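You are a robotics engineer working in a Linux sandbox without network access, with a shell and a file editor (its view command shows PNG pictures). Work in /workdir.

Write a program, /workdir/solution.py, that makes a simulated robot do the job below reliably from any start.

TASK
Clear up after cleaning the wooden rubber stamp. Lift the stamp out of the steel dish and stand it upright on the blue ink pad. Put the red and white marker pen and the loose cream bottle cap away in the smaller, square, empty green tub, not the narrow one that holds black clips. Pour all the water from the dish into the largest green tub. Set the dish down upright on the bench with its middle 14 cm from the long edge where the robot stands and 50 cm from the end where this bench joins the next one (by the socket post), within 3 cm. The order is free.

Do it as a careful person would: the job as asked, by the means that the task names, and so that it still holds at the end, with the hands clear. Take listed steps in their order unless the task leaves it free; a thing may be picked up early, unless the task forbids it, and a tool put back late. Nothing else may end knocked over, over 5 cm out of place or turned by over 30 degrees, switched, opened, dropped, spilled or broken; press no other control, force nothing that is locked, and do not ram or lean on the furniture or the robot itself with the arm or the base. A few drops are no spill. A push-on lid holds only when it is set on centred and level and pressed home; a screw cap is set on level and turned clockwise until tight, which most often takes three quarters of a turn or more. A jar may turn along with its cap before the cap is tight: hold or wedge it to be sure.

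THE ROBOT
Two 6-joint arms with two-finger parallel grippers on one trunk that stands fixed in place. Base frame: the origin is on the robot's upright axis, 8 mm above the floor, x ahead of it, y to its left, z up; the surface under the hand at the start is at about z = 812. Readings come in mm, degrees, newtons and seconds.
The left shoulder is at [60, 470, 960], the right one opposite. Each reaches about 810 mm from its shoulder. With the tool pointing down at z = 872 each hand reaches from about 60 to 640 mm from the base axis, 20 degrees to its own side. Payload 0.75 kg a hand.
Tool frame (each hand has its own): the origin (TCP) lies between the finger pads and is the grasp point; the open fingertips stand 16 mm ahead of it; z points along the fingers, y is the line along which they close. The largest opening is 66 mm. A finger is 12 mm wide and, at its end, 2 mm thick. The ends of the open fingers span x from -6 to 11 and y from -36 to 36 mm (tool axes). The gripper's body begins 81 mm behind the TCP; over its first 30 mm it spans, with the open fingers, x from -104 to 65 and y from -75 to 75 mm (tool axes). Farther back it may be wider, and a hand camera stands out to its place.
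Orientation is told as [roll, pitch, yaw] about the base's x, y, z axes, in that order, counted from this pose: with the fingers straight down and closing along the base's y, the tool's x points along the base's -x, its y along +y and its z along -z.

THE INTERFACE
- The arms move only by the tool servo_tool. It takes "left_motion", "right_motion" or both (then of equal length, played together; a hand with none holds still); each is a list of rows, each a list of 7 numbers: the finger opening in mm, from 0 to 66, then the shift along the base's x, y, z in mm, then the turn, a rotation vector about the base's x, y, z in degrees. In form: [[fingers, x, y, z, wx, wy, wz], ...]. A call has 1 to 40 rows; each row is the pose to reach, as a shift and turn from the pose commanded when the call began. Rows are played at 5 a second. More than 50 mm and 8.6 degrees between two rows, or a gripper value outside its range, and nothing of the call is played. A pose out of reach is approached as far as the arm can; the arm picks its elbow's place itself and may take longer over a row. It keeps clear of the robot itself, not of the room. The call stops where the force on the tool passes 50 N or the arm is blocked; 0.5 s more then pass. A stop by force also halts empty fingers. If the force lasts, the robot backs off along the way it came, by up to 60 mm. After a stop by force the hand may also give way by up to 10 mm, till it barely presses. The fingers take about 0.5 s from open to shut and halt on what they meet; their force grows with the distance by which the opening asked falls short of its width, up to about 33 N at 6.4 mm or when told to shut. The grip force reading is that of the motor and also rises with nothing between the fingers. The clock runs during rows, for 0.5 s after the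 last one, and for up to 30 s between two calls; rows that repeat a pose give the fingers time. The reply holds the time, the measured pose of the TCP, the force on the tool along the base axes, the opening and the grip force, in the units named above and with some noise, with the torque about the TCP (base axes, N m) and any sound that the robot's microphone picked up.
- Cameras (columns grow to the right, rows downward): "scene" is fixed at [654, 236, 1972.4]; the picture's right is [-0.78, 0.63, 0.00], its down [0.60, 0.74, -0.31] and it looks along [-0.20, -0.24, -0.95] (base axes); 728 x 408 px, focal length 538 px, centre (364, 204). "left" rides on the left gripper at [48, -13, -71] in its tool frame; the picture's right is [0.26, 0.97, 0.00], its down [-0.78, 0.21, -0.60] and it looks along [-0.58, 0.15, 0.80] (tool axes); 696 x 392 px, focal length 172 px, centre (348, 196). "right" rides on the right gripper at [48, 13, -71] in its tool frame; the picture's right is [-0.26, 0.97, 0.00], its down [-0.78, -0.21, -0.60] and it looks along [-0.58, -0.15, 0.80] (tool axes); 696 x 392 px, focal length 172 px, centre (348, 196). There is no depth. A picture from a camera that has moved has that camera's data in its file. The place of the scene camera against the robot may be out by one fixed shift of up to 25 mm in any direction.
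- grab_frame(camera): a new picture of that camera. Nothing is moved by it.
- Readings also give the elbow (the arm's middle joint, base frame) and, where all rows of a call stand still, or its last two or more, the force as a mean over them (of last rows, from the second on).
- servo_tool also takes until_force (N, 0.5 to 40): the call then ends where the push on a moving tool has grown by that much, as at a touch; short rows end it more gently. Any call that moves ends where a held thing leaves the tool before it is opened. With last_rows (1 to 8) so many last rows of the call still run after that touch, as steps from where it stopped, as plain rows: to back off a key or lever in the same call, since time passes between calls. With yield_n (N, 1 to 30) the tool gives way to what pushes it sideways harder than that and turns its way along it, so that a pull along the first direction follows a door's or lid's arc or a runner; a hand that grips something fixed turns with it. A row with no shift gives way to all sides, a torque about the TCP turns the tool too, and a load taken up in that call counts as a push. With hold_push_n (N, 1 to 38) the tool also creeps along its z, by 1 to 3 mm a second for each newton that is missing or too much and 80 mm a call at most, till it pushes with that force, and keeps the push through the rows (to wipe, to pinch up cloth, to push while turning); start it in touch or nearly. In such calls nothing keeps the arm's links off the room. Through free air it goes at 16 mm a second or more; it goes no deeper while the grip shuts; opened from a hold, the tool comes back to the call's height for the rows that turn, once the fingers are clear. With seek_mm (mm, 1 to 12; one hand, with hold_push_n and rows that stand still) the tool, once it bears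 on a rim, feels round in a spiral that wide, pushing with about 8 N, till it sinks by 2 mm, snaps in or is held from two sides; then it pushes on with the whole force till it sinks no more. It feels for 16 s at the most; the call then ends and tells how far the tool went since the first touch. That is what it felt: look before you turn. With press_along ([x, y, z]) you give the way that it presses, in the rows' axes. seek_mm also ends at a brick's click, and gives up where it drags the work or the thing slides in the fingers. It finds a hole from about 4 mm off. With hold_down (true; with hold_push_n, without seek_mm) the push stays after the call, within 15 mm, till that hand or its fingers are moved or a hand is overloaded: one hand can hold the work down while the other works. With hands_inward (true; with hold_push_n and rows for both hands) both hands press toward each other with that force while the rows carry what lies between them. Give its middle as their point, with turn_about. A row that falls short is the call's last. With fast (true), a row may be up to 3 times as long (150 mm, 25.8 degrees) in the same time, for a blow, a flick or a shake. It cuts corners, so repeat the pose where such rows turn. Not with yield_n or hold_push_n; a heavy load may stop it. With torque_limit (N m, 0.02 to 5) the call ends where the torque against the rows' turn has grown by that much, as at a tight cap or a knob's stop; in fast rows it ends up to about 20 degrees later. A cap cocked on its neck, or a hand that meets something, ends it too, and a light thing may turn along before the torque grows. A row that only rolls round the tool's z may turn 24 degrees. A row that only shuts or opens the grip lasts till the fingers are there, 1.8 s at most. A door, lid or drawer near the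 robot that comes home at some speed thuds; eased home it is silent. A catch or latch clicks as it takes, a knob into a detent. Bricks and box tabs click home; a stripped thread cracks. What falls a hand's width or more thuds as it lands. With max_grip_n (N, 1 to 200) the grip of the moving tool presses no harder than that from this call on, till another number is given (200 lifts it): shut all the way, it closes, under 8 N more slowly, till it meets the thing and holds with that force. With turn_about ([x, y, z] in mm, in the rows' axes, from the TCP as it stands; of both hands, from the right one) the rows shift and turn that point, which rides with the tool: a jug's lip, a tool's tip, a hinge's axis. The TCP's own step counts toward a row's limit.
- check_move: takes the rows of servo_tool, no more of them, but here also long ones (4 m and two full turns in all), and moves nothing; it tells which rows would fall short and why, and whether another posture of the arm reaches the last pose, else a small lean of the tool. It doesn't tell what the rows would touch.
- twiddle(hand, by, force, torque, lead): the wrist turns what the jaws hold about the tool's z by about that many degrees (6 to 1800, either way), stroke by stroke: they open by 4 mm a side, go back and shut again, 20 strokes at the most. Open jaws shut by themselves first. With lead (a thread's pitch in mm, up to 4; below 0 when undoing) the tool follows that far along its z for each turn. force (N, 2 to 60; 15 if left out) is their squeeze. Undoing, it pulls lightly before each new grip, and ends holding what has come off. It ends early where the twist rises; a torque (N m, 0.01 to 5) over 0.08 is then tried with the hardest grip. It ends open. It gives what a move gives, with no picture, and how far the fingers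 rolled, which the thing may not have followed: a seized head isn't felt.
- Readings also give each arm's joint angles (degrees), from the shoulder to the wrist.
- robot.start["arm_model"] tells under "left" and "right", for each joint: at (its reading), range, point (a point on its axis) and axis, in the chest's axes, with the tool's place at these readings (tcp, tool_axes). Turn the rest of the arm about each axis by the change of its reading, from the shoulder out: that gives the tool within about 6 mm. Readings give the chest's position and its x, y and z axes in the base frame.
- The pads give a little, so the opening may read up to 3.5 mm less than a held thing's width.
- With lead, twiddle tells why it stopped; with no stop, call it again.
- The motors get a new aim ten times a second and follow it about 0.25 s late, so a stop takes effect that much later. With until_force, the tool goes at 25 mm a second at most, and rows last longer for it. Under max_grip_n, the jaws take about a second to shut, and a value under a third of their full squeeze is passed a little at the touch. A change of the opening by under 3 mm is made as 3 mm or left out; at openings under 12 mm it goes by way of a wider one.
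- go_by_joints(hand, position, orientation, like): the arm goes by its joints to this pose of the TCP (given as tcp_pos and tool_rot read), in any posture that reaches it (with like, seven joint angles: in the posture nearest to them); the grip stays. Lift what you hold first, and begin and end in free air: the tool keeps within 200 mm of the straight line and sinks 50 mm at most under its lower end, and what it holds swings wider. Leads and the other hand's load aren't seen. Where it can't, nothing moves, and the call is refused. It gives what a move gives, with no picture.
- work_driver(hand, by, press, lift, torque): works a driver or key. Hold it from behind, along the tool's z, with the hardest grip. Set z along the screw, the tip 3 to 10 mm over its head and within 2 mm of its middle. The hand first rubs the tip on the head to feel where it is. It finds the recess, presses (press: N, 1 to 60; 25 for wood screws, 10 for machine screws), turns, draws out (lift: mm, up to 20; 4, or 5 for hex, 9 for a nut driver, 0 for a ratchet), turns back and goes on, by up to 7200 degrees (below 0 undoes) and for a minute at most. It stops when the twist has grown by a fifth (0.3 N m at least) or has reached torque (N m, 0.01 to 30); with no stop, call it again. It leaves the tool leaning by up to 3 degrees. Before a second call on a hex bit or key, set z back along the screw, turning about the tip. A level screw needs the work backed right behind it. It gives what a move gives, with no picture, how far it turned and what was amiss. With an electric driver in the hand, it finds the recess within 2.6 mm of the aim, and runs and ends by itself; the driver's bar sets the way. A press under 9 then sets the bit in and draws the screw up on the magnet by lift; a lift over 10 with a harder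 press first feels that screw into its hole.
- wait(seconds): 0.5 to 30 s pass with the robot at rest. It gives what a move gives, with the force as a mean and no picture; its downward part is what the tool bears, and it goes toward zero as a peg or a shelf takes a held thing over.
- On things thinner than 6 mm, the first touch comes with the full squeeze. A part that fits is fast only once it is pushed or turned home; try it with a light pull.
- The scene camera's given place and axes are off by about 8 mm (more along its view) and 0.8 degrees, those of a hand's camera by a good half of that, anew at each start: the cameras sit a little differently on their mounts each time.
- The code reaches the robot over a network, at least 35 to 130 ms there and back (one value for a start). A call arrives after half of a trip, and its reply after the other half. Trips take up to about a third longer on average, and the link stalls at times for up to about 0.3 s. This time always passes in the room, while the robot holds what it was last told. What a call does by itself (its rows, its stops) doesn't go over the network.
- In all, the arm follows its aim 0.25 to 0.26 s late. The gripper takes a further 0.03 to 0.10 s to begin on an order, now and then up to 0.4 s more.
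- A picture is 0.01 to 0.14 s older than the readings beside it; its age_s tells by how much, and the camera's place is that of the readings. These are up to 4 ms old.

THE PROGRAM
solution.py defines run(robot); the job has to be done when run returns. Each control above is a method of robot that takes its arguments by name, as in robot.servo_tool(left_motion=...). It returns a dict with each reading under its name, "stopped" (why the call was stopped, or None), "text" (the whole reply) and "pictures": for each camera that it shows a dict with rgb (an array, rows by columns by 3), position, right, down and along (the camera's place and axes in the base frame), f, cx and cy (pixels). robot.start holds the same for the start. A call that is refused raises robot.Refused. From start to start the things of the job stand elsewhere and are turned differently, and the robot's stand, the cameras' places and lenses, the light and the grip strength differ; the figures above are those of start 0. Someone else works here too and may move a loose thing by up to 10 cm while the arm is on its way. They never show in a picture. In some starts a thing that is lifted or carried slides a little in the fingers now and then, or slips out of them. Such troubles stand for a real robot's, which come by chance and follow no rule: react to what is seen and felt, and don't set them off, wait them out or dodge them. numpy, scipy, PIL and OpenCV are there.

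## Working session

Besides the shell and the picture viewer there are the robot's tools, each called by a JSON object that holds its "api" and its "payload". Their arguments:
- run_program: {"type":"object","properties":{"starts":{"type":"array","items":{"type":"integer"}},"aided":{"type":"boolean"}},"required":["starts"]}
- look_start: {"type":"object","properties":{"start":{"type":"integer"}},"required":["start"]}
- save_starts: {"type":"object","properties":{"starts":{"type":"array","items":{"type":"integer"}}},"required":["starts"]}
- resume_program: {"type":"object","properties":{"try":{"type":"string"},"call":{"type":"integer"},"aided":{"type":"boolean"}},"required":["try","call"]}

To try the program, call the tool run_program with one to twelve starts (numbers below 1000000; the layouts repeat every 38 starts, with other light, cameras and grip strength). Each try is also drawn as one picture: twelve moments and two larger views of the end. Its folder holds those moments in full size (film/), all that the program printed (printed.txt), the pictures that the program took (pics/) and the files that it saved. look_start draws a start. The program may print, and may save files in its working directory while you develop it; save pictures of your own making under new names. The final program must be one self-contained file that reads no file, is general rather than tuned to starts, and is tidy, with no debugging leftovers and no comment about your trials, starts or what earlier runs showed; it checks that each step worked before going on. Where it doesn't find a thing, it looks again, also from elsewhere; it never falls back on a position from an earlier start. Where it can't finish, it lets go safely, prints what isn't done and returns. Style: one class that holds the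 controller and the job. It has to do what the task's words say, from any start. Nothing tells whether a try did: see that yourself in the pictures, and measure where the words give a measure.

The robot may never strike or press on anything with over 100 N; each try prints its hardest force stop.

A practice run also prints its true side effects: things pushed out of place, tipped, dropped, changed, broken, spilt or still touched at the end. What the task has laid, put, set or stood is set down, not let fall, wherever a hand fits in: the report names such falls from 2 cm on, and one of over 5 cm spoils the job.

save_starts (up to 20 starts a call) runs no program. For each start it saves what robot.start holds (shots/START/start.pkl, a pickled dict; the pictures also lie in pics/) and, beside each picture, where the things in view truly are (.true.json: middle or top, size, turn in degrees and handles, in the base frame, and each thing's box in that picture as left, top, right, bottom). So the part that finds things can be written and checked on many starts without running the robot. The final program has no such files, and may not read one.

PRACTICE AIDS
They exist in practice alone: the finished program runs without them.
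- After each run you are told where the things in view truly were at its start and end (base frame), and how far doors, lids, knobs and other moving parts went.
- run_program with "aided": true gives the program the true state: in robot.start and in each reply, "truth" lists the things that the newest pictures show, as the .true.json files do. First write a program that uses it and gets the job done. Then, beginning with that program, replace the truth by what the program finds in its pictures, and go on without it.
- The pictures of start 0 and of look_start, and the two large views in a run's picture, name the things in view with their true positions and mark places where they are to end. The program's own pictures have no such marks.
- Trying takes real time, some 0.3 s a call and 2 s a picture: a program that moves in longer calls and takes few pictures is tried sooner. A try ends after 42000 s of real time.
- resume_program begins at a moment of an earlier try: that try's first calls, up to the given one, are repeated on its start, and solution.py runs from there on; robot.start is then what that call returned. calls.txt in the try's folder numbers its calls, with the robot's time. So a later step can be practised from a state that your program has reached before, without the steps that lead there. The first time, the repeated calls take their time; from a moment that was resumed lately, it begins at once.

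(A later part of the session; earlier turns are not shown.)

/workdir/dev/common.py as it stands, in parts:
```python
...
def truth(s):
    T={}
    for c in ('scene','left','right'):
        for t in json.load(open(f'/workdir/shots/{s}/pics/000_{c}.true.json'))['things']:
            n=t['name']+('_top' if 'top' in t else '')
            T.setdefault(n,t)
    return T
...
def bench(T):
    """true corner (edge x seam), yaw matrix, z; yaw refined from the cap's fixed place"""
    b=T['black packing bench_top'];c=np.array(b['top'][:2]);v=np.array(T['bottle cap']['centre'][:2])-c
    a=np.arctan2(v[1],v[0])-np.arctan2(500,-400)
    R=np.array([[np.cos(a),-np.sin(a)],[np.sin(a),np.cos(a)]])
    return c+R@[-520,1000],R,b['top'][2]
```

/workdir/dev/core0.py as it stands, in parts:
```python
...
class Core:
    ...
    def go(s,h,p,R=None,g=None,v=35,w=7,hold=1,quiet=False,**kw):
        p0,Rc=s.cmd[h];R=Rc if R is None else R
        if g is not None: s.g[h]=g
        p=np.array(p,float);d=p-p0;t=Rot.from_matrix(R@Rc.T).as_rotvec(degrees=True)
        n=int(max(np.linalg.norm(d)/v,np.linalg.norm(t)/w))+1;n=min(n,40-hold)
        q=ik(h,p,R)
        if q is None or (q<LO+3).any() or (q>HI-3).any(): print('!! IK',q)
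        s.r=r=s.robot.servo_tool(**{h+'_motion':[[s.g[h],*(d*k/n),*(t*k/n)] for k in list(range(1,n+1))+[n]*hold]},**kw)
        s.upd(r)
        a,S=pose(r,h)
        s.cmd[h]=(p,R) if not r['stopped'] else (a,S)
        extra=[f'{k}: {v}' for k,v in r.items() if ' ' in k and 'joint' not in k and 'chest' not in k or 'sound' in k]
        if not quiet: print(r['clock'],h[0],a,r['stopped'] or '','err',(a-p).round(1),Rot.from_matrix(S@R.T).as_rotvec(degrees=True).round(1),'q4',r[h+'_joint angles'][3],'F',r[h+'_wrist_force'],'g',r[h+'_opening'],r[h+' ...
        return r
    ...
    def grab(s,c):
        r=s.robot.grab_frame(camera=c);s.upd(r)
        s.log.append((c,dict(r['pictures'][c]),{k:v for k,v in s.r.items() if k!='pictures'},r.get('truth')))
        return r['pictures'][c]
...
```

View /workdir/tmp/a.png

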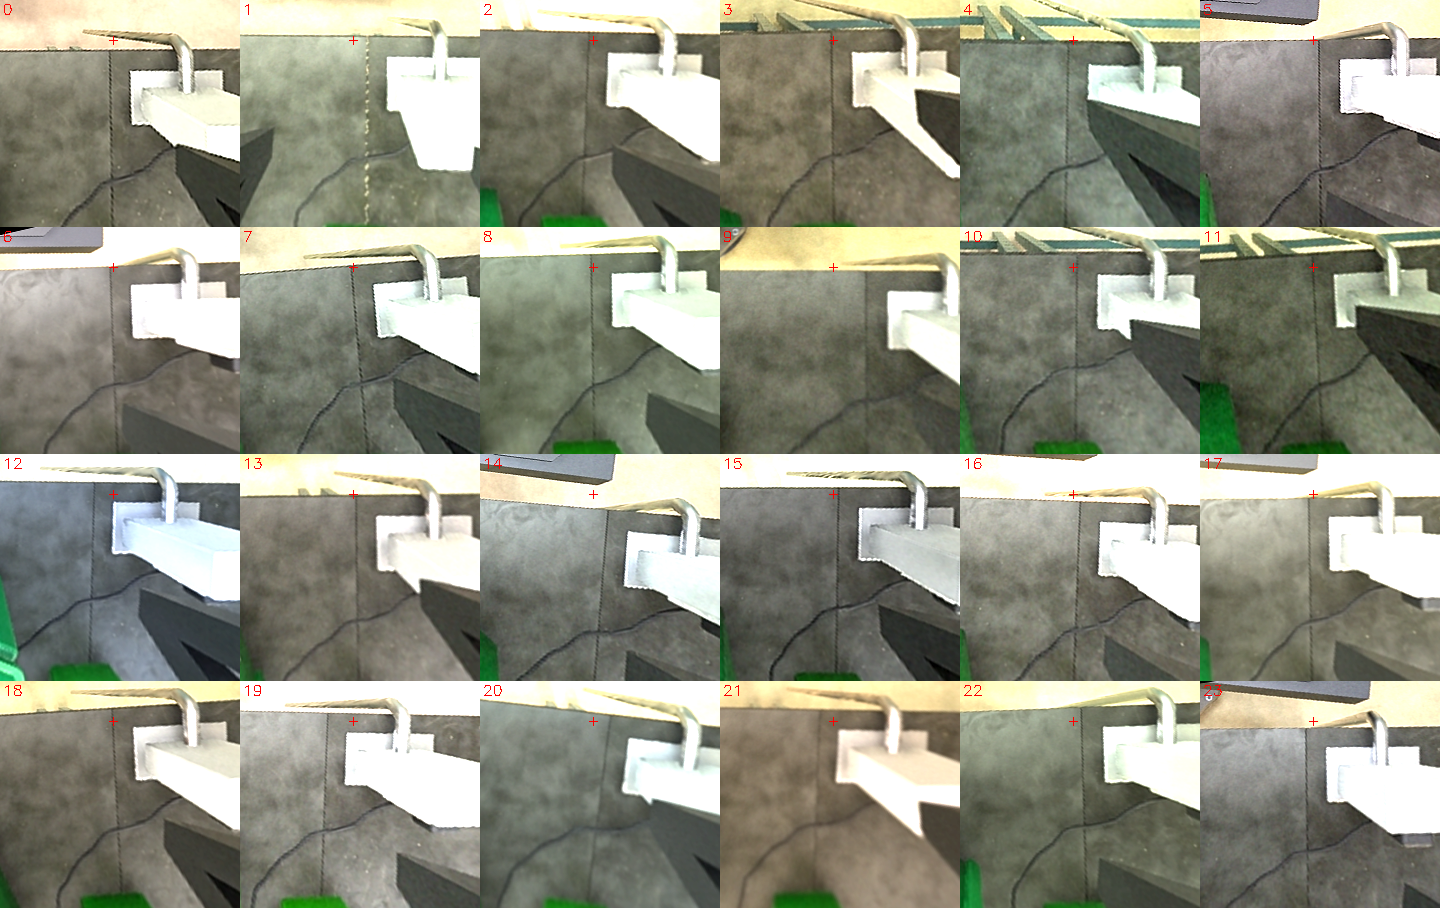

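```bash
mkdir -p /workdir/dev/src; cd /workdir/dev/src; cat > 0head.py <<'E'
"""Clear up after cleaning a rubber stamp.

The pen and the bottle cap go into the square tub, the stamp onto the ink pad,
the water into the large tub, and the dish to a place measured from the bench's
front edge and from its seam with the next bench.

Lengths are in mm and angles in degrees. A pose is a 4 x 4 matrix in the base
frame; most geometry also takes stacks of poses.
"""

from types import SimpleNamespace

import cv2
import numpy as np
from scipy import ndimage
from scipy.optimize import least_squares
from scipy.spatial.transform import Rotation

# The robot.
SIDE = {"left": -1, "right": 1}
SHOULDER = {"left": np.array([60.0, 470, 960]), "right": np.array([60.0, -470, 960])}
UPPER_ARM, FOREARM, HAND = 305.9, 300.0, 200.0
ELBOW_CRANK = 11.31
JOINT_LOW = np.array([-100, -70, 26, -165, 8, -167])
JOINT_HIGH = np.array([100, 65, 155, 165, 119, 167])
LAG_RISING = np.array([-0.3, -0.25, -0.2, 0, -0.5, 0])
LAG_FALLING = np.array([0.3, 1.5, 1.1, 0, 0.1, 0])
FINGERS_DOWN = np.diag([-1.0, 1, -1, 1])
WIDE_OPEN = 66
# Blocks (x, y and z ranges, tool frame): rail, camera, bracket, stalk, motor.
HAND_BLOCKS = [
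    ((-25, 25), (-75, 75), (-100, -70)),
    ((42, 66), (-30, 30), (-85, -62)),
    ((-110, -62), (-22, 22), (-138, -94)),
    ((-45, 35), (-25, 25), (-130, -100)),
    ((-35, 35), (-35, 35), (-225, -150)),
]
# Sections of a finger (tool frame): z, lowest x, highest x, thickness.
FINGER_SECTIONS = [(16, -6, 6, 2), (0, -10, 12, 7), (-15, -14, 16, 12),
                   (-30, -18, 22, 16), (-45, -22, 28, 21), (-60, -23, 26, 23)]

# The things: half length, half width and corner radius at the top, height,
# how far the foot is drawn in, and the wall's thickness where it is hollow.
BODIES = {
    "cap": (18.5, 18.5, 18.5, 22, 0, None),
    "pen": (67.5, 9.5, 5, 18, 0, None),
    "stamp": (31, 16, 3, 78, 0, None),
    "pad": (55, 108, 3, 16, 0, None),
    "dish": (67, 67, 67, 43, 14, 3),
    "square tub": (80, 75, 12, 170, 8, 9),
    "large tub": (112.5, 82.5, 12, 190, 8, 9),
    "narrow tub": (82.5, 62.5, 12, 170, 0, None),
}
NOMINAL_BENCH_HEIGHT = 820.0
DISH_WALL_LEAN = 18.0
DISH_FLOOR = 4.0
PAD_HEIGHT = 14.0
KNOB_HEIGHT = 62.0
DISH_FROM_EDGE, DISH_FROM_SEAM = 140.0, 500.0


class StampCleanup:
    """The controller (geometry, motion, planning, vision) and the job."""

    def __init__(self, robot):
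        self.robot = robot
        self.state = robot.start
        self.command = {hand: self.tool_pose(hand) for hand in SIDE}
        self.home = dict(self.command)
        self.opening = {hand: WIDE_OPEN for hand in SIDE}
        self.lag = {hand: np.array([LAG_FALLING, LAG_RISING]) for hand in SIDE}
        self.slack = {hand: np.full(6, 0.8) for hand in SIDE}
        self.held = {hand: None for hand in SIDE}
        self.things = {}
        self.bench_height = NOMINAL_BENCH_HEIGHT
        self.corner = None
E
cat > 1geom.py <<'E'

    # ------------------------------------------------------------ geometry

    @staticmethod
    def shift(x=0.0, y=0.0, z=0.0):
        offsets = np.stack(np.broadcast_arrays(x, y, z), -1)
        pose = np.tile(np.eye(4), offsets.shape[:-1] + (1, 1))
        pose[..., :3, 3] = offsets
        return pose

    @staticmethod
    def turn(axis, degrees):
        angle = np.radians(degrees)
        i, j = {"x": (1, 2), "y": (2, 0), "z": (0, 1)}[axis]
        pose = np.tile(np.eye(4), np.shape(angle) + (1, 1))
        pose[..., i, i] = pose[..., j, j] = np.cos(angle)
        pose[..., j, i] = np.sin(angle)
        pose[..., i, j] = -np.sin(angle)
        return pose

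    @staticmethod
    def combine(*factors):
        """All products that take one pose from each factor."""
        poses = np.eye(4)[None]
        for factor in factors:
            poses = (poses[:, None] @ np.reshape(factor, (-1, 4, 4))).reshape(-1, 4, 4)
        return poses

    @staticmethod
    def apply(pose, points):
        return points @ np.swapaxes(pose[..., :3, :3], -1, -2) + pose[..., None, :3, 3]

    @staticmethod
    def moved(pose, offset):
        pose = np.array(pose)
        pose[..., :3, 3] += offset
        return pose

    @staticmethod
    def difference(start, end):
        """Shift and rotation vector (base axes) that lead from start to end."""
        rotation = end[..., :3, :3] @ np.swapaxes(start[..., :3, :3], -1, -2)
        return (end[..., :3, 3] - start[..., :3, 3],
                Rotation.from_matrix(rotation).as_rotvec(degrees=True))

    def separation(self, start, end):
        """How far two poses are apart, a degree counting as 5 mm."""
        offset, rotation = self.difference(start, end)
        return np.maximum(np.linalg.norm(offset, axis=-1), 5 * np.linalg.norm(rotation, axis=-1))

    @staticmethod
    def ground_distance(a, b):
        return np.linalg.norm(a[..., :2, 3] - b[..., :2, 3], axis=-1)

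    @staticmethod
    def yaw(pose):
        return np.degrees(np.arctan2(pose[..., 1, 0], pose[..., 0, 0]))

    @staticmethod
    def tilt(pose):
        return np.degrees(np.arccos(np.clip(pose[..., 2, 2], -1, 1)))

    def between(self, start, end, fractions):
        offset, rotation = self.difference(start, end)
        poses = self.shift(*(start[:3, 3] + np.outer(fractions, offset)).T)
        turns = Rotation.from_rotvec(np.outer(fractions, rotation), degrees=True)
        poses[:, :3, :3] = turns.as_matrix() @ start[:3, :3]
        return poses

    def line(self, start, end):
        return self.between(start, end, np.linspace(0, 1, int(self.separation(start, end) / 10) + 2))

    def backed_off(self, pose, distance):
        """The tool pose drawn back along its fingers and upward."""
        way = [0, 0, 0.7] - pose[..., :3, 2]
        return self.moved(pose, distance * way / np.linalg.norm(way, axis=-1, keepdims=True))

    # ---------------------------------------------------------- kinematics

    def pose_of_joints(self, hand, joints):
        base, shoulder, elbow, twist, bend, roll = np.moveaxis(joints, -1, 0)
        side = SIDE[hand]
        return (self.shift(*SHOULDER[hand]) @ self.turn("z", side * base)
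                @ self.turn("y", shoulder + ELBOW_CRANK) @ self.shift(z=UPPER_ARM)
                @ self.turn("y", elbow - ELBOW_CRANK) @ self.shift(z=FOREARM)
                @ self.turn("z", side * twist) @ self.turn("y", bend)
                @ self.turn("z", side * roll) @ self.shift(z=HAND))

    def joints_of_pose(self, hand, pose):
        """Joint angles with the elbow up; out of reach, the elbow comes out straight."""
        wrist = pose[..., :3, 3] - HAND * pose[..., :3, 2] - SHOULDER[hand]
        span = np.linalg.norm(wrist, axis=-1)
        cosine = (span ** 2 - UPPER_ARM ** 2 - FOREARM ** 2) / (2 * UPPER_ARM * FOREARM)
        fold = np.arccos(np.clip(cosine, -1, 1))
        lean = np.arccos(wrist[..., 2] / span) - np.arctan2(
            FOREARM * np.sin(fold), UPPER_ARM + FOREARM * np.cos(fold))
        base = np.arctan2(wrist[..., 1], wrist[..., 0])
        rest = self.turn("y", -np.degrees(lean + fold)) @ self.turn("z", -np.degrees(base)) @ pose
        twist = np.arctan2(rest[..., 1, 2], rest[..., 0, 2])
        bend = np.arccos(np.clip(rest[..., 2, 2], -1, 1))
        roll = np.arctan2(rest[..., 2, 1], -rest[..., 2, 0])
        side = SIDE[hand]
        joints = np.degrees(np.stack([side * base, lean, fold, side * twist, bend, side * roll], -1))
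        return joints + [0, -ELBOW_CRANK, ELBOW_CRANK, 0, 0, 0]

    @staticmethod
    def joint_margin(joints):
        return np.minimum(joints - JOINT_LOW, JOINT_HIGH - joints).min(-1)

    def tool_pose(self, hand):
        roll, pitch, yaw = self.state[f"{hand}_tool_rot"]
        return (self.shift(*self.state[f"{hand}_tcp_pos"]) @ self.turn("z", yaw)
                @ self.turn("y", pitch) @ self.turn("x", roll) @ FINGERS_DOWN)

    # ----------------------------------------------------------- clearance

    @staticmethod
    def ring(radius, height, count=24):
        angles = np.linspace(0, 2 * np.pi, count, endpoint=False)
        return np.column_stack([radius * np.cos(angles), radius * np.sin(angles), np.full(count, height)])

    @staticmethod
    def lattice(ranges, spacing=26):
        axes = [np.linspace(low, high, int((high - low) / spacing) + 2) for low, high in ranges]
        return np.stack(np.meshgrid(*axes), -1).reshape(-1, 3)

    @staticmethod
    def finger_points(opening):
        return np.array([(x, sign * (opening / 2 + y), z) for sign in (-1, 1)
                         for z, low, high, thickness in FINGER_SECTIONS
                         for x in (low, high) for y in (0, thickness)])

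    def body_points(self, name):
        length, width, radius, height, inset, _ = BODIES[name]
        if radius == length:
            return np.vstack([self.ring(radius - inset, 0, 18), self.ring(radius, height, 18)])
        return self.lattice([(-length, length), (-width, width), (0, min(height, 20))])

    def distance_to_thing(self, name, points):
        """Signed distance from points to a thing's body, or to its wall if it is hollow."""
        length, width, radius, height, inset, wall = BODIES[name]
        local = self.apply(np.linalg.inv(self.things[name]), points)
        x, y = np.abs(local[..., 0]) - length + radius, np.abs(local[..., 1]) - width + radius
        outward = (np.hypot(np.maximum(x, 0), np.maximum(y, 0)) + np.minimum(np.maximum(x, y), 0)
                   - radius + inset * np.clip(1 - local[..., 2] / height, 0, 1))
        if wall:
            outward = np.abs(outward + wall / 2) - wall / 2
        upward = np.abs(local[..., 2] - height / 2) - height / 2
        return np.hypot(np.maximum(outward, 0), np.maximum(upward, 0)) + np.minimum(np.maximum(outward, upward), 0)

    def clearance(self, hand, poses, opening, load=None, touch=()):
        """For each tool pose, the least gap of the hand, forearm and load to anything else.

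        The fingers and the load may touch the things (or "bench") named in touch.
        """
        near = self.finger_points(opening)
        if load:
            near = np.vstack([near, self.apply(load.in_hand, self.body_points(load.name))])
        joints = self.joints_of_pose(hand, poses)
        upper = self.turn("z", SIDE[hand] * joints[:, 0]) @ self.turn("y", joints[:, 1] + ELBOW_CRANK)
        elbow = SHOULDER[hand] + UPPER_ARM * upper[:, :3, 2]
        wrist = poses[:, :3, 3] - HAND * poses[:, :3, 2]
        forearm = np.linspace(wrist, elbow, 10, axis=1)[:, :7]
        rigid = np.vstack([near] + [self.lattice(block) for block in HAND_BLOCKS])
        points = np.concatenate([self.apply(poses, rigid), forearm], 1)
        padding = np.r_[np.zeros(len(near)), np.full(len(rigid) - len(near), 6), np.full(7, 40)]
        gaps = {name: self.distance_to_thing(name, points) for name in self.things
                if not (load and load.name == name)}
        gaps["bench"] = points[..., 2] - self.bench_height
        gaps["trunk"] = np.maximum(points[..., 0] - 175, points[..., 2] - 900)
        return np.min([(gap - padding)[:, len(near) * (name in touch):].min(1) for name, gap in gaps.items()], 0)

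    def awkwardness(self, hand, poses, opening, load=None, touch=()):
        """Cost of tool poses: grows near joint limits and obstacles, infinite beyond."""
        margin = self.joint_margin(self.joints_of_pose(hand, poses))
        cost = np.where(margin > 0, np.maximum(22 - margin, 0) ** 2 / 10, np.inf)
        reachable = np.flatnonzero(margin > 0)
        for first in range(0, len(reachable), 500):
            batch = reachable[first:first + 500]
            gap = self.clearance(hand, poses[batch], opening, load, touch)
            cost[batch] += np.where(gap > 0, np.maximum(22 - gap, 0) ** 2 / 6, np.inf)
        return cost
E
cat > 2motion.py <<'E'

    # -------------------------------------------------------------- motion

    def raised(self, hand, pose, height):
        """The pose lifted to at least this height, drawn in as far as the reach demands."""
        pose = self.moved(pose, [0, 0, max(height - pose[2, 3], 0)])
        wrist = pose[:3, 3] - HAND * pose[:3, 2] - SHOULDER[hand]
        room = np.sqrt(max(597 ** 2 - wrist[2] ** 2, 1)) / np.hypot(*wrist[:2])
        return self.moved(pose, np.append(wrist[:2] * min(room - 1, 0), 0))

    def sweep(self, hand, start, end, level):
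        """Poses from start to end within the joints' ranges, or None.

        The tool turns evenly where the wrist allows it, which keeps a load level.
        """
        fractions = np.linspace(0, 1, int(self.separation(start, end) / 10) + 2)
        first, last = self.joints_of_pose(hand, start), self.joints_of_pose(hand, end)
        joints = first + np.outer(fractions, last - first)
        by_joints = self.pose_of_joints(hand, joints)
        swing = self.turn("z", SIDE[hand] * joints[:, 0])
        even = swing @ self.between(swing[0].T @ start, swing[-1].T @ end, fractions)
        straight = even.copy()
        straight[:, :3, 3] = self.between(start, end, fractions)[:, :3, 3]
        even[:, :3, 3] = by_joints[:, :3, 3] + HAND * (even[:, :3, 2] - by_joints[:, :3, 2])
        for poses in (straight, even):
            if self.playable(hand, poses):
                return poses
        return by_joints if not level and self.playable(hand, by_joints) else None

    def playable(self, hand, poses):
        joints = self.joints_of_pose(hand, poses)
        return self.joint_margin(joints[1:]).min() > -3.5 and np.abs(np.diff(joints, axis=0)).max() < 25

    def route(self, hand, start, goal, level):
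        """The lowest way from start to goal that keeps well clear of everything."""
        opening, load = self.state[f"{hand}_opening"], self.held[hand]
        ends = np.array([start, goal])
        end_gaps = self.clearance(hand, ends, opening, load)
        best, best_lack = None, 12
        for rise in range(0, 391, 30):
            height = ends[:, 2, 3].min() + rise
            stops = [start, self.raised(hand, start, height), self.raised(hand, goal, height), goal]
            legs = [self.sweep(hand, a, b, level) for a, b in zip(stops, stops[1:])]
            if any(leg is None for leg in legs):
                continue
            path = np.concatenate(legs)
            from_ends = np.linalg.norm(path[:, None, :3, 3] - ends[:, :3, 3], axis=2)
            wanted = np.minimum((end_gaps - 2 + 0.12 * from_ends).min(1), 28)
            lack = (wanted - self.clearance(hand, path, opening, load)).max()
            if lack < best_lack:
                best, best_lack = path, lack
            if lack <= 0:
                break
        if best is None:
            raise RuntimeError(f"the {hand} hand has no clear way")
        return best

    def travel(self, hand, goal, speed=34, level=False):
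        self.follow(hand, self.route(hand, self.tool_pose(hand), goal, level), speed)

    def slide(self, hand, goal, speed=14):
        self.follow(hand, self.line(self.tool_pose(hand), goal), speed)

    def settle(self, hand, goal, tolerance=2.5):
        """Go straight to a pose in free air and correct what is left of the error."""
        for _ in range(3):
            self.slide(hand, goal)
            if np.linalg.norm(self.tool_pose(hand)[:3, 3] - goal[:3, 3]) < tolerance:
                break

    def follow(self, hand, path, speed, contact=False):
        """Play a path at speed (mm a row), easing in and out and leading each joint by its lag."""
        if not self.playable(hand, path):
            raise RuntimeError(f"a pose is out of the {hand} arm's reach")
        along = np.r_[0, np.cumsum(self.separation(path[:-1], path[1:]) + 1e-6)]
        count = int(along[-1] / speed) + 3
        pace = np.minimum(np.minimum(np.arange(count), np.arange(count)[::-1]) + 1, 3)
        places = np.interp(np.cumsum(pace) / pace.sum() * along[-1], along, np.arange(len(path)))
        indices = np.minimum(places.astype(int), len(path) - 2)
        poses = [self.between(path[i], path[i + 1], [place - i])[0] for i, place in zip(indices, places)]
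        joints = self.joints_of_pose(hand, np.array([path[0]] + poses))
        falling, rising = self.lag[hand]
        aims = []
        for before, after in zip(joints, joints[1:]):
            self.slack[hand] = np.clip(self.slack[hand] + (after - before) / 0.3, 0, 1)
            aims.append(self.pose_of_joints(hand, after - falling - self.slack[hand] * (rising - falling)))
        self.play(hand, aims)
        if not contact:
            error = self.joints_of_pose(hand, self.tool_pose(hand)) - joints[-1]
            share = np.array([1 - self.slack[hand], self.slack[hand]])
            self.lag[hand] += 0.7 * share * np.clip(error, -1.5, 1.5) * (LAG_RISING != 0)

    def play(self, hand, aims, **options):
        """Send poses as rows, split so that no row and no call is too long."""
        poses = [self.command[hand]]
        for aim in aims:
            parts = int(self.separation(poses[-1], aim) / 41) + 1
            poses.extend(self.between(poses[-1], aim, np.arange(1, parts + 1) / parts))
        poses = np.array(poses[1:])
        for batch in np.array_split(poses, (len(poses) + 39) // 40):
            offsets, rotations = self.difference(self.command[hand], batch)
            rows = np.column_stack([np.full(len(batch), self.opening[hand]), offsets, rotations])
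            self.state = self.robot.servo_tool(**{f"{hand}_motion": rows.tolist()}, **options)
            self.command[hand] = batch[-1]
            if self.state["stopped"] or "out of reach" in self.state["text"]:
                self.command[hand] = self.tool_pose(hand)
                raise RuntimeError(f"the {hand} arm stopped: {self.state['stopped'] or 'out of reach'}")

    def set_fingers(self, hand, opening, **options):
        self.opening[hand] = opening
        self.play(hand, [self.command[hand]] * 4, **options)
        return self.state[f"{hand}_opening"]

    def lower_to_touch(self, hand, goal):
        """Lower the load to where it should land, and on until something bears it."""
        for depth in (4, 9, 14, 20, 26):
            aim = self.moved(goal, [0, 0, -depth])
            self.follow(hand, self.line(self.tool_pose(hand), aim), 5, contact=True)
            if self.tool_pose(hand)[2, 3] - aim[2, 3] > 4.5:
                return
        raise RuntimeError("nothing bears the load")
E
cat > 3plan.py <<'E'

    # ------------------------------------------------------------ planning

    def grasp_choices(self, name):
        """Tool poses in a thing's own frame, with what each costs."""
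        around = self.turn("z", np.arange(0, 360, 10))
        either_way = self.turn("z", [0, 180])
        if name == "cap":
            grasps = self.combine(around, self.turn("y", np.arange(-55, 41, 5)), FINGERS_DOWN, self.shift(-1, 0, -6))
        elif name == "pen":
            grasps = self.combine(self.shift(x=[0, -15, 15, -30, 30]), either_way, self.turn("x", [0, -10, 10]),
                                  self.turn("y", np.arange(-50, 41, 10)), FINGERS_DOWN, self.shift(z=-8))
        elif name == "stamp":
            grasps = self.combine(self.shift(z=KNOB_HEIGHT), around, self.turn("y", np.arange(-80, 61, 5)),
                                  FINGERS_DOWN, self.shift(x=-1))
        else:
            grasps = self.combine(around, self.shift(62.5, 0, 32), self.turn("y", DISH_WALL_LEAN), either_way,
                                  self.turn("y", np.arange(-55, 46, 10)), FINGERS_DOWN)
        cost = (180 - self.tilt(grasps)) ** 2 / 120
        if name in ("cap", "pen"):
            lowest = self.apply(grasps, self.finger_points(GRIPS[name].opening))[..., 2].min(1)
            grasps[:, 2, 3] += (2.5 if name == "cap" else 0) - lowest
            cost += 0.5 * np.abs(grasps[:, 0, 3] + 8 * grasps[:, 0, 2]) + 100 * np.abs(grasps[:, 2, 1])
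        return grasps, cost

    def visit_cost(self, hand, poses, name, touch):
        """Cost of coming to tool poses with open fingers from their stand-off."""
        cost = self.awkwardness(hand, poses, GRIPS[name].opening, touch=touch)
        possible = np.isfinite(cost)
        cost[possible] += self.awkwardness(hand, self.backed_off(poses[possible], STAND_OFF), WIDE_OPEN, touch=touch)
        return cost

    def landing_cost(self, hand, name, grasps, landings):
        """For each landing (a pose of the thing) and each grasp, the cost of setting it down so."""
        now = self.things[name]
        costs = []
        for landing in landings:
            self.things[name] = landing
            costs.append(self.visit_cost(hand, landing @ grasps, name, (name, "bench")))
        self.things[name] = now
        return np.array(costs)

    def plan_grasp(self, hand, name, landings=None, pour=False):
        """The best grasp (thing's frame) that also serves for what follows, or None."""
        grasps, cost = self.grasp_choices(name)
        cost += self.visit_cost(hand, self.things[name] @ grasps, name, (name, "bench"))
        grasps, cost = grasps[np.isfinite(cost)], cost[np.isfinite(cost)]
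        if landings is not None and len(grasps):
            cost += self.landing_cost(hand, name, grasps, landings).min(0)
        best, best_cost = None, np.inf
        for index in np.argsort(cost)[:12]:
            if cost[index] >= best_cost:
                break
            if pour:
                cost[index] += self.plan_pour(hand, SimpleNamespace(name=name, in_hand=np.linalg.inv(grasps[index])))[1]
            if cost[index] < best_cost:
                best, best_cost = grasps[index], cost[index]
        return best

    def plan_pour(self, hand, load):
        """Tool poses that tip the dish over a lip held above the large tub's middle, and their cost."""
        tub = self.things["large tub"]
        rim_height = self.bench_height + BODIES["large tub"][3]
        grasp = np.linalg.inv(load.in_hand)
        grip_side = np.degrees(np.arctan2(grasp[1, 3], grasp[0, 3]))
        tips = np.arange(0, POUR_ANGLE + 1, 9)
        lips = np.arange(80, 281, 20)
        from_lip = self.shift(-BODIES["dish"][0], 0, -BODIES["dish"][3]) @ self.turn("z", -grip_side - lips) @ grasp
        paths = (self.turn("z", np.arange(0, 360, 15))[:, None, None] @ self.shift(x=-12)
                 @ self.turn("y", tips) @ from_lip[:, None]).reshape(-1, len(tips), 4, 4)
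        points = np.vstack([self.apply(load.in_hand, self.body_points("dish"))]
                           + [self.lattice(block, 500) for block in HAND_BLOCKS])
        lift = 28 - self.apply(paths, points)[..., 2].min(-1)
        paths = self.shift(tub[0, 3], tub[1, 3], rim_height + lift) @ paths
        joints = self.joints_of_pose(hand, paths)
        margin = self.joint_margin(joints).min(1)
        stride = np.abs(np.diff(joints, axis=1)).max((1, 2))
        approach = np.abs(joints[:, 0] - self.joints_of_pose(hand, self.things["dish"] @ grasp)).max(1)
        cost = np.maximum(25 - margin, 0) ** 2 / 10 + 0.4 * lift[:, 3:].mean(1) + stride + 0.15 * approach
        cost[(margin < 0) | (stride > 24)] = np.inf
        return paths[cost.argmin()], cost.min()

    def plan_release(self, hand):
        """Tool poses above and in the square tub, with the load as low as the hand allows."""
        load, tub = self.held[hand], self.things["square tub"]
        length, width, _, height, _, wall = BODIES["square tub"]
        outward = tub[:2, 3] - SHOULDER[hand][:2]
        middle = load.in_hand @ self.shift(z=BODIES[load.name][3] / 2)
        poses = self.combine(
            self.shift(tub[0, 3], tub[1, 3], self.bench_height + height),
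            self.turn("z", np.degrees(np.arctan2(outward[1], outward[0]))), self.shift(x=[-36, -18, 0, 18]),
            self.shift(z=np.arange(-45, 61, 15)), self.turn("z", [-20, 0, 20]),
            self.turn("y", np.arange(-88, 1, 8)), FINGERS_DOWN, self.turn("z", np.arange(-150, 151, 30)),
            self.shift(*-middle[:3, 3]))
        in_tub = self.apply(np.linalg.inv(tub) @ poses @ load.in_hand, self.body_points(load.name))
        room = ([length - wall, width - wall] - np.abs(in_tub[..., :2])).min((1, 2))
        fits = room > 8
        poses = poses[fits]
        cost = (self.awkwardness(hand, poses, GRIPS[load.name].release, load)
                + 0.4 * in_tub[fits, :, 2].mean(1) + np.maximum(40 - room[fits], 0) ** 2 / 15)
        for index in np.argsort(cost)[:min(np.isfinite(cost).sum(), 60)]:
            depth = height - in_tub[fits][index, :, 2].min()
            above = self.raised(hand, poses[index], poses[index, 2, 3] + max(depth + 35, 20))
            way = self.line(above, poses[index])
            if self.playable(hand, way[::-1]) and self.clearance(hand, way, GRIPS[load.name].release, load).min() > 5:
                return above, poses[index]
        raise RuntimeError("the square tub is out of reach")
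E
python3 - <<'E'
s=open('0head.py').read()
s=s.replace('''NOMINAL_BENCH_HEIGHT =''','''# Finger openings for taking and letting go, the width that shows a sound hold, and the force.
GRIPS = {
    "cap": SimpleNamespace(opening=56, release=50, width=(18, 42), force=20),
    "pen": SimpleNamespace(opening=38, release=32, width=(12.5, 23), force=200),
    "stamp": SimpleNamespace(opening=54, release=50, width=(22, 33), force=200),
    "dish": SimpleNamespace(opening=32, release=26, width=(1, 9), force=200),
}
STAND_OFF = 60.0
POUR_ANGLE = 108
NOMINAL_BENCH_HEIGHT =''')
open('0head.py','w').write(s)
E
cd ..; cat > build.py <<'E'
import glob,sys
src=''.join(open(f).read() for f in sorted(glob.glob('/workdir/dev/src/*.py')))
open('/workdir/dev/sol.py','w').write(src)
if len(sys.argv)>1:
    open('/workdir/solution.py','w').write(src+''.join('\n\n'+open('/workdir/dev/'+a).read() for a in sys.argv[1:] if a!='final'))
E
cat > world.py <<'E'
NAMES={'cap':'bottle cap','pen':'marker pen','stamp':'rubber stamp','pad':'ink pad_top','dish':'cleaner dish','square tub':'square green parts tub','large tub':'large green parts tub','narrow tub':'narrow green parts tub'}
def true_pose(J,T,n):
    t=T.get(NAMES[n])
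    if t is None: return None
    if 'top' in t: p=np.array(t['top'])-[0,0,14]
    else: p=np.array(t['centre'])-[0,0,t['size'][2]/2]
    return J.shift(*p)@J.turn('z',t['yaw'])
E
cat > plantest.py <<'E'
from common import *
from sol import *
import time
exec(open('world.py').read())
np.set_printoptions(linewidth=200,suppress=True)
def setup(s):
    J=StampCleanup(SimpleNamespace(start=load(s)));T=truth(s)
    o,R,z=bench(T);J.bench_height=z
    for n in NAMES:
        p=true_pose(J,T,n)
        if p is not None: J.things[n]=p
    J.corner=J.shift(*o,z)@J.turn('z',np.degrees(np.arctan2(R[1,0],R[0,0])))
    return J
def desc(J,h,P,n):
    return f"t{180-J.tilt(P):.0f}{'c' if P[2,0]<=0.01 else 'B'} m{J.joint_margin(J.joints_of_pose(h,P)):.0f} c{J.clearance(h,P[None],GRIPS[n].opening,touch=(n,'bench'))[0]:.0f}"
def rt(J,h,a,b,level=False):
    try: return f"^{J.route(h,a,b,level)[:,2,3].max()-max(a[2,3],b[2,3]):.0f}"
    except RuntimeError: return '^FAIL'
if __name__=='__main__':
  for s in range(38):
    J=setup(s);out=[];t0=time.time();h='right';cur=J.home[h]
    for n in('pen','cap'):
        g=J.plan_grasp(h,n)
        if g is None: out.append(n+' NONE');J.things.pop(n);continue
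        P=J.things[n]@g;o=n+' '+rt(J,h,cur,J.backed_off(P,60))+desc(J,h,P,n)
        J.held[h]=SimpleNamespace(name=n,in_hand=np.linalg.inv(g))
        a,b=J.plan_release(h);o+=' '+rt(J,h,J.backed_off(P,30),a)+f" z{b[2,3]-J.bench_height-170:.0f}";cur=a
        J.held[h]=None;J.things.pop(n);out.append(o)
    L=J.things['pad']@J.shift(z=14)@J.turn('z',[0,180])
    g=J.plan_grasp(h,'stamp',L)
    if g is None: out.append('stamp NONE')
    else:
        P=J.things['stamp']@g;Q=L[J.landing_cost(h,'stamp',g[None],L).argmin()]@g;o='st '+rt(J,h,cur,J.backed_off(P,60))
        J.held[h]=SimpleNamespace(name='stamp',in_hand=np.linalg.inv(g))
        out.append(o+desc(J,h,P,'stamp')+rt(J,h,J.raised(h,P,P[2,3]+60),J.moved(Q,[0,0,30]),True)+' '+desc(J,h,Q,'stamp'))
    J.things['stamp']=L[0];h='left'
    L=J.corner@J.shift(140,-500)@J.turn('z',np.arange(0,360,15))
    g=J.plan_grasp(h,'dish',L,True)
    if g is None: out.append('dish NONE')
    else:
        P=J.things['dish']@g;Q=L[J.landing_cost(h,'dish',g[None],L).argmin()]@g;o='di '+rt(J,h,J.home[h],J.backed_off(P,60))
        J.held[h]=SimpleNamespace(name='dish',in_hand=np.linalg.inv(g));path,c=J.plan_pour(h,J.held[h])
        out.append(o+desc(J,h,P,'dish')+rt(J,h,J.raised(h,P,P[2,3]+25),path[0],True)+f' pour{c:.0f}'+rt(J,h,path[0],J.moved(Q,[0,0,30]),True)+' '+desc(J,h,Q,'dish'))
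    print(s,' | '.join(out),f'{time.time()-t0:.0f}s')
E
python3 build.py; python3 plantest.py
```

```text
0 pen ^0t0c m34 c54 ^0 z33 | cap ^0t30c m18 c34 ^0 z22 | st ^0t35c m18 c34^10 t35c m34 c27 | di ^0t23c m16 c52^16 pour32^22 t23c m24 c31 1s
1 pen ^0t0c m30 c54 ^0 z48 | cap ^0t15c m19 c22 ^0 z34 | st ^13t35c m18 c34^10 t35c m36 c44 | di ^0t53c m6 c10^FAIL pour34^22 t53c m23 c11 1s
2 pen ^0t0c m21 c53 ^0 z33 | cap ^0t40c m11 c18 ^0 z22 | st ^0t45c m9 c25^100 t45c m30 c45 | di ^0t13c m20 c52^18 pour32^22 t13c m36 c38 1s
3 pen ^0t10c m23 c36 ^0 z34 | cap ^0t30c m17 c34 ^0 z-21 | st ^0t30c m17 c32^10 t30c m23 c44 | di ^0t23c m19 c52^18 pour31^22 t23c m23 c56 1s
4 pen ^0t0c m21 c54 ^0 z49 | cap ^0t40c m7 c18 ^30 z33 | st ^13t50c m10 c20^10 t50c m35 c44 | di ^0t23c m17 c50^18 pour32^22 t23c m23 c51 1s
5 pen ^0t30c m20 c18 ^0 z32 | cap ^0t35c m14 c26 ^28 z19 | st ^11t45c m14 c25^10 t45c m19 c45 | di ^0t3c m19 c53^18 pour33^22 t3c m42 c29 1s
6 pen ^0t0c m24 c44 ^0 z63 | cap ^0t30c m16 c34 ^0 z-8 | st ^10t35c m19 c32^10 t35c m34 c44 | di ^0t13c m31 c52^16 pour36^22 t13c m31 c35 1s
7 pen ^0t10c m17 c34 ^0 z48 | cap ^0t35c m14 c26 ^0 z-23 | st ^0t40c m15 c31^10 t40c m22 c45 | di ^0t13c m20 c52^18 pour32^22 t13c m33 c37 1s
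8 pen ^0t10c m25 c44 ^0 z34 | cap ^0t35c m18 c26 ^0 z6 | st ^9t40c m14 c31^40 t40c m40 c40 | di ^0t23c m21 c48^16 pour32^22 t23c m26 c57 1s
9 pen ^0t0c m20 c45 ^0 z63 | cap ^0t25c m19 c40 ^0 z8 | st ^0t30c m18 c34^10 t30c m30 c44 | di ^0t23c m20 c28^16 pour32^22 t23c m26 c54 1s
10 pen ^0t0c m37 c54 ^0 z49 | cap ^0t35c m13 c26 ^0 z6 | st ^0t40B m14 c31^FAIL t40B m33 c43 | di ^0t23c m20 c52^18 pour32^22 t23c m33 c35 1s
11 pen ^0t10B m24 c57 ^0 z49 | cap ^0t35c m13 c26 ^0 z6 | st ^10t40c m14 c31^100 t40c m22 c45 | di ^0t23c m19 c52^18 pour32^22 t23c m23 c37 1s
12 pen ^0t20B m20 c47 ^0 z34 | cap ^0t40c m9 c18 ^0 z21 | st ^0t55B m6 c23^10 t55B m21 c26 | di ^0t13c m19 c52^18 pour34^22 t13c m39 c33 1s
13 pen ^0t0c m31 c40 ^47 z33 | cap ^0t20c m20 c41 ^0 z-37 | st ^0t20c m19 c34^70 t20c m24 c43 | di ^0t23c m18 c52^16 pour33^202 t23c m24 c24 1s
14 pen ^0t0c m17 c40 ^0 z63 | cap ^0t35c m18 c26 ^0 z-23 | st ^0t40c m18 c31^10 t40c m46 c45 | di ^0t13c m24 c52^16 pour32^22 t13c m42 c33 1s
15 pen ^0t0c m34 c54 ^0 z63 | cap ^0t35c m16 c25 ^0 z-23 | st ^0t35B m17 c34^FAIL t35B m36 c35 | di ^0t13c m21 c52^16 pour31^22 t13c m38 c45 1s
16 pen ^0t0c m22 c54 ^0 z63 | cap ^0t30c m16 c34 ^0 z-8 | st ^0t35c m15 c33^10 t35c m28 c44 | di ^0t13c m20 c52^18 pour33^22 t13c m36 c48 1s
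17 pen ^0t0c m27 c44 ^0 z63 | cap ^0t35c m15 c26 ^0 z8 | st ^0t45c m15 c26^10 t45c m42 c45 | di ^0t13c m21 c52^16 pour34^22 t13c m32 c46 1s
18 pen ^0t0c m35 c54 ^17 z33 | cap ^0t35c m17 c26 ^0 z6 | st ^10t40c m16 c26^10 t40c m30 c45 | di ^0t23c m21 c52^16 pour33^172 t23c m25 c25 1s
19 pen ^0t10c m23 c44 ^0 z34 | cap ^0t35c m18 c26 ^0 z8 | st ^0t35c m16 c32^10 t35c m42 c44 | di ^0t13c m20 c52^16 pour32^22 t13c m36 c48 1s
20 pen ^0t10c m19 c44 ^0 z20 | cap ^0t35c m15 c26 ^0 z8 | st ^0t45c m12 c25^10 t45c m27 c45 | di ^0t33c m20 c43^18 pour31^22 t33c m28 c42 1s
21 pen ^0t0c m21 c53 ^0 z33 | cap ^0t25c m17 c39 ^0 z-22 | st ^0t30c m18 c32^10 t30c m38 c44 | di ^0t23c m20 c52^16 pour33^22 t23c m23 c38 1s
22 pen ^0t0c m23 c37 ^0 z63 | cap ^0t35c m12 c25 ^0 z22 | st ^0t45c m12 c25^10 t45c m39 c45 | di ^0t13c m22 c52^16 pour32^22 t13c m33 c41 1s
23 pen ^0t0c m32 c44 ^0 z34 | cap ^0t20c m20 c47 ^28 z35 | st ^12t30c m17 c33^10 t30c m40 c44 | di ^0t23c m14 c36^0 pour33^172 t23c m25 c25 1s
24 pen ^0t0c m19 c42 ^0 z63 | cap ^0t35c m13 c26 ^0 z8 | st ^44t45B m13 c30^10 t45B m21 c25 | di ^0t13c m18 c52^18 pour33^22 t13c m33 c36 1s
25 pen ^0t0c m21 c54 ^0 z33 | cap ^0t35c m16 c26 ^0 z23 | st ^14t35c m8 c9^10 t35c m15 c44 | di ^0t23c m19 c52^16 pour31^22 t23c m36 c33 1s
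26 pen ^0t0c m35 c54 ^0 z33 | cap ^0t30c m17 c34 ^0 z-8 | st ^0t35c m18 c32^10 t35c m22 c44 | di ^0t23c m20 c52^16 pour31^22 t23c m23 c45 1s
27 pen ^0t10c m41 c4 ^0 z29 | cap ^0t25c m20 c39 ^0 z-8 | st ^0t25c m20 c32^10 t25c m33 c43 | di ^0t23c m19 c52^18 pour31^202 t23c m24 c27 1s
28 pen ^0t0c m25 c43 ^0 z48 | cap ^0t30c m19 c34 ^0 z-8 | st ^10t35c m19 c26^70 t35c m32 c44 | di ^0t23c m21 c52^18 pour31^22 t23c m23 c42 1s
29 pen ^0t10B m31 c21 ^0 z48 | cap ^0t25c m18 c40 ^0 z-6 | st ^0t25c m17 c32^10 t25c m44 c43 | di ^0t33c m21 c43^18 pour33^22 t33c m22 c42 1s
30 pen ^0t0c m18 c46 ^0 z63 | cap ^0t40c m7 c18 ^25 z20 | st ^9t45c m13 c25^10 t45c m42 c45 | di ^0t23c m28 c36^18 pour33^142 t23c m39 c29 1s
31 pen ^0t10B m19 c26 ^0 z49 | cap ^0t35c m11 c26 ^0 z6 | st ^8t45c m15 c25^10 t45c m30 c45 | di ^0t13c m20 c52^18 pour32^22 t13c m38 c32 1s
32 pen ^0t0c m31 c22 ^0 z49 | cap ^0t25c m17 c39 ^0 z-37 | st ^0t30c m20 c32^10 t30c m35 c44 | di ^0t23c m17 c52^18 pour33^22 t23c m25 c57 1s
33 pen ^0t0c m21 c21 ^0 z63 | cap ^0t35c m15 c25 ^0 z-22 | st ^0t40c m17 c31^10 t40c m21 c45 | di ^0t13c m27 c52^16 pour32^22 t13c m34 c37 1s
34 pen ^0t0c m44 c54 ^0 z62 | cap ^0t30c m19 c34 ^0 z-37 | st ^0t30c m17 c32^100 t30c m29 c44 | di ^0t13c m21 c52^16 pour32^22 t13c m39 c43 2s
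35 pen ^0t0c m19 c54 ^0 z33 | cap ^0t35c m11 c26 ^0 z6 | st ^0t50B m11 c29^10 t50B m22 c38 | di ^0t13c m20 c52^16 pour33^22 t13c m35 c45 1s
36 pen ^0t0c m40 c54 ^0 z49 | cap ^0t20c m19 c40 ^0 z6 | st ^12t25c m21 c32^10 t25c m25 c43 | di ^0t33c m14 c42^16 pour33^22 t33c m30 c42 1s
37 pen ^0t10B m25 c51 ^0 z49 | cap ^0t35c m12 c26 ^0 z-8 | st ^4t50B m14 c29^10 t50B m17 c44 | di ^0t13c m21 c52^16 pour32^22 t13c m37 c42 1s
```

```bash
cd /workdir/dev; python3 - <<'E'
def sub(f,a,b):
    s=open('src/'+f).read();assert a in s,a;open('src/'+f,'w').write(s.replace(a,b))
sub('3plan.py','''        costs = []
        for landing in landings:
            self.things[name] = landing
            costs.append(self.visit_cost(hand, landing @ grasps, name, (name, "bench")))
''','''        joints = self.joints_of_pose(hand, now @ grasps)
        costs = []
        for landing in landings:
            self.things[name] = landing
            swing = np.abs(self.joints_of_pose(hand, landing @ grasps) - joints).max(1)
            costs.append(self.visit_cost(hand, landing @ grasps, name, (name, "bench"))
                         + np.where(swing < 170, 0.1 * swing, np.inf))
''')
sub('3plan.py','''** 2 / 120
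''','''** 2 / 120 + 60 * np.maximum(grasps[:, 2, 0], 0)
''')
sub('2motion.py','if lack < best_lack:','if lack < best_lack - 3 or lack <= 0:')
sub('2motion.py','None, 12','None, 15')
sub('2motion.py','''        room = np.sqrt(max(597 ** 2 - wrist[2] ** 2, 1))''','''        room = np.sqrt(max(reach ** 2 - wrist[2] ** 2, 1))''')
sub('2motion.py','''        pose = self.moved(pose, [0, 0, max(height - pose[2, 3], 0)])
''','''        rise = max(height - pose[2, 3], 0)
        reach = max(601 - 0.15 * rise, 580)
        pose = self.moved(pose, [0, 0, rise])
''')
E
cat > src/5job.py <<'E'

    # ------------------------------------------------------------ handling

    def take(self, hand, name, plan):
        """Go to a thing, correct the approach by the hand's camera, and grip it."""
        grip = GRIPS[name]
        for _ in range(4):
            grasp, expected = plan(), self.things[name]
            if grasp is None:
                raise RuntimeError(f"the {name} is out of reach")
            self.opening[hand] = WIDE_OPEN
            self.travel(hand, self.backed_off(expected @ grasp, STAND_OFF))
            self.survey()
            seen = self.look(hand, name, expected)
            if self.separation(seen, expected) > 45:
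                continue
            self.settle(hand, self.backed_off(seen @ grasp, 28), 4)
            closer = self.look(hand, name, seen)
            if self.ground_distance(closer, seen) < 12:
                break
        else:
            raise RuntimeError(f"the {name} does not stay where it is seen")
        self.opening[hand] = grip.opening
        self.follow(hand, self.line(self.tool_pose(hand), closer @ grasp), 10, contact=True)
        self.note('at grasp', hand, closer @ grasp)
        self.set_fingers(hand, 0, max_grip_n=grip.force)
        self.held[hand] = SimpleNamespace(name=name, in_hand=np.linalg.inv(self.tool_pose(hand)) @ closer)
        self.check_hold(hand)

    def check_hold(self, hand):
        name = self.held[hand].name
        low, high = GRIPS[name].width
        if not low < self.state[f"{hand}_opening"] < high:
            raise RuntimeError(f"the {name} is not held")

    def lift(self, hand, rise, speed=14):
        pose = self.tool_pose(hand)
        self.slide(hand, self.raised(hand, pose, pose[2, 3] + rise), speed)
        self.check_hold(hand)
        self.look_at_load(hand)

    def let_go(self, hand):
        load = self.held[hand]
        self.things[load.name] = self.tool_pose(hand) @ load.in_hand
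        self.set_fingers(hand, GRIPS[load.name].release)
        self.held[hand] = None

    def best_landing(self, hand, landings):
        load = self.held[hand]
        self.things[load.name] = self.tool_pose(hand) @ load.in_hand
        costs = self.landing_cost(hand, load.name, np.linalg.inv(load.in_hand)[None], landings)[:, 0]
        if not np.isfinite(costs).any():
            raise RuntimeError(f"the place for the {load.name} is out of reach")
        return landings[costs.argmin()]

    def set_down(self, hand, landing):
        goal = landing @ np.linalg.inv(self.held[hand].in_hand)
        self.settle(hand, self.moved(goal, [0, 0, 14]))
        self.lower_to_touch(hand, goal)
        self.note('at touch', hand, goal)
        self.let_go(hand)
        self.slide(hand, self.backed_off(self.tool_pose(hand), STAND_OFF))

    # ----------------------------------------------------------------- job

    def stow(self, name):
        hand = "right"
        self.take(hand, name, lambda: self.plan_grasp(hand, name))
        self.lift(hand, 25)
        self.survey()
        above, inside = self.plan_release(hand)
        self.travel(hand, above, 26)
        self.survey()
        self.look(hand, "square tub", self.things["square tub"])
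        self.slide(hand, inside)
        self.check_hold(hand)
        self.let_go(hand)
        del self.things[name]
        self.slide(hand, above)
        self.look(hand, "square tub", self.things["square tub"])

    def ink_stamp(self):
        hand = "right"

        def landings():
            return self.things["pad"] @ self.shift(z=PAD_HEIGHT) @ self.turn("z", [0, 180])

        self.take(hand, "stamp", lambda: self.plan_grasp(hand, "stamp", landings()))
        self.lift(hand, 60)
        self.survey()
        landing = self.best_landing(hand, landings())
        self.travel(hand, self.moved(landing, [0, 0, 35]) @ np.linalg.inv(self.held[hand].in_hand), 24, True)
        self.survey()
        self.look(hand, "pad", self.things["pad"])
        self.look_at_load(hand)
        self.set_down(hand, self.best_landing(hand, landings()))
        self.look(hand, "stamp", self.things["stamp"])

    def empty_dish(self):
        hand = "left"
        landings = self.corner @ self.shift(DISH_FROM_EDGE, -DISH_FROM_SEAM) @ self.turn("z", np.arange(0, 360, 15))
        self.take(hand, "dish", lambda: self.plan_grasp(hand, "dish", landings, True))
        self.lift(hand, 25, 8)
        self.survey()
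        path, _ = self.plan_pour(hand, self.held[hand])
        self.travel(hand, path[0], 16, True)
        self.survey()
        self.look_at_load(hand)
        self.follow(hand, path, 14)
        self.state = self.robot.wait(seconds=2)
        self.look_at_load(hand)
        self.follow(hand, path[::-1], 32)
        landing = self.best_landing(hand, landings)
        self.travel(hand, self.moved(landing, [0, 0, 35]) @ np.linalg.inv(self.held[hand].in_hand), 26, True)
        self.look_at_load(hand)
        self.set_down(hand, landing)
        self.look(hand, "dish", self.things["dish"])
E
cat > aided.py <<'E'
import pickle, traceback
np.set_printoptions(suppress=True,linewidth=200)
class Spy:
    def __init__(s,robot):
        s.r=robot;s.start=robot.start;s.Refused=robot.Refused;s.T={};s.J=None;s.log=[];s.tag='';s.moves=[];s.see(robot.start,'start')
    def see(s,r,k):
        for t in r.get('truth') or []:
            n=t['name']+('_top' if 'top' in t else '');o=s.T.get(n);s.T[n]=t
            c=lambda t:np.array(t.get('centre',t.get('top')))
            if o and n in NAMES.values() and np.linalg.norm(c(o)-c(t))>6 and not any(l and NAMES[l.name]==n for l in s.J.held.values()):
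                print('   MOVED',n,c(o),'->',c(t),t.get('tilt'),'t',s.J.state['clock'])
        if r.get('stopped') or r.get('heard'): print('   ',k,r.get('clock'),'STOP',r.get('stopped'),'heard',r.get('heard'))
    def __getattr__(s,k):
        def f(**a):
            r=getattr(s.r,k)(**a);s.see(r,k)
            if k=='grab_frame':
                p=dict(r['pictures'][a['camera']]);p['rgb']=cv2.imencode('.png',p['rgb'])[1].tobytes();J=s.J
                s.log.append(dict(cam=a['camera'],pic=p,tag=s.tag,T=dict(s.T),state={k:v for k,v in J.state.items() if k not in('pictures','truth')},held={h:l and dict(vars(l)) for h,l in J.held.items()},things=dict(J.things)))
            return r
        return f
class Aided(StampCleanup):
    def grab(s,c,tag):
        s.robot.tag=tag;s.robot.grab_frame(camera=c)
    def note(s,what,h,goal):
        d,w=s.difference(goal,s.tool_pose(h));print('  ',s.state['clock'],what,d.round(1),w.round(1),s.lag[h][:,[0,1,2,4]].round(1).tolist())
    def survey(s):
        s.grab('scene','survey')
        for n in NAMES:
            p=true_pose(s,s.robot.T,n)
            if p is not None and n not in s.gone: s.things[n]=p
    def look(s,h,n,g):
        s.grab(h,'look '+n);s.things[n]=true_pose(s,s.robot.T,n);return s.things[n]
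    def look_at_load(s,h):
        s.grab(h,'load '+s.held[h].name);t=s.robot.T[NAMES[s.held[h].name]];P=s.tool_pose(h)@s.held[h].in_hand@s.shift(z=t['size'][2]/2)
        print('  ',s.state['clock'],'load',s.held[h].name,s.state[h+'_opening'],s.state[h+'_grasp_force'],(t['centre']-P[:3,3]).round(),'tilt',t['tilt'],s.tilt(P).round())
def run(robot):
    spy=Spy(robot);J=spy.J=Aided(spy);J.gone=set()
    try:
        T=spy.T;b=T['black packing bench_top'];c=np.array(b['top']);v=np.array(T['bottle cap']['centre'])-c
        J.bench_height=c[2];J.corner=J.shift(*c)@J.turn('z',np.degrees(np.arctan2(v[1],v[0])-np.arctan2(500,-400)))@J.shift(-520,1000)
        J.survey()
        for h in SIDE:
            y=SHOULDER[h][1]
            J.grab(h,'start')
            J.travel(h,J.shift(480,y,1290)@J.turn('y',-75)@FINGERS_DOWN,40);J.grab(h,'fingers')
            J.travel(h,J.shift(400,y*.62,1190)@J.turn('y',-15)@FINGERS_DOWN,40);J.grab(h,'overview')
            if h=='left':
                J.travel(h,J.shift(350,y,1150)@J.turn('y',-8)@FINGERS_DOWN,40);J.grab(h,'seam')
                J.travel(h,J.home[h],40)
        for f in (lambda:(J.stow('pen'),J.gone.add('pen')),lambda:(J.stow('cap'),J.gone.add('cap')),J.ink_stamp,lambda:J.travel('right',J.home['right']),J.empty_dish,lambda:J.travel('left',J.home['left'])):
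            for k in range(2):
                try: J.survey();f();break
                except RuntimeError as e:
                    print('TROUBLE',J.state['clock'],e,J.state['text'][-400:].replace('\n','; '))
                    for h in SIDE:
                        if J.held[h]:
                            print(J.tool_pose(h)[:3,3],J.state[h+'_opening']);J.held[h]=None;J.grab(h,'lost');J.set_fingers(h,50);print(J.tool_pose(h)[:3,3])
        J.survey();print('dish error',(J.things['dish']-J.corner@J.shift(140,-500))[:3,3].round())
    except Exception: traceback.print_exc()
    pickle.dump(spy.log,open('log.pkl','wb'))
E
python3 build.py world.py aided.py; python3 plantest.py | grep "FAIL\|NONE\|B "
```

```text
1 pen ^0t0c m30 c54 ^0 z48 | cap ^0t15c m19 c22 ^0 z34 | st ^13t35c m18 c34^10 t35c m43 c44 | di ^0t53c m6 c10^FAIL pour34^22 t53c m23 c11 1s
```

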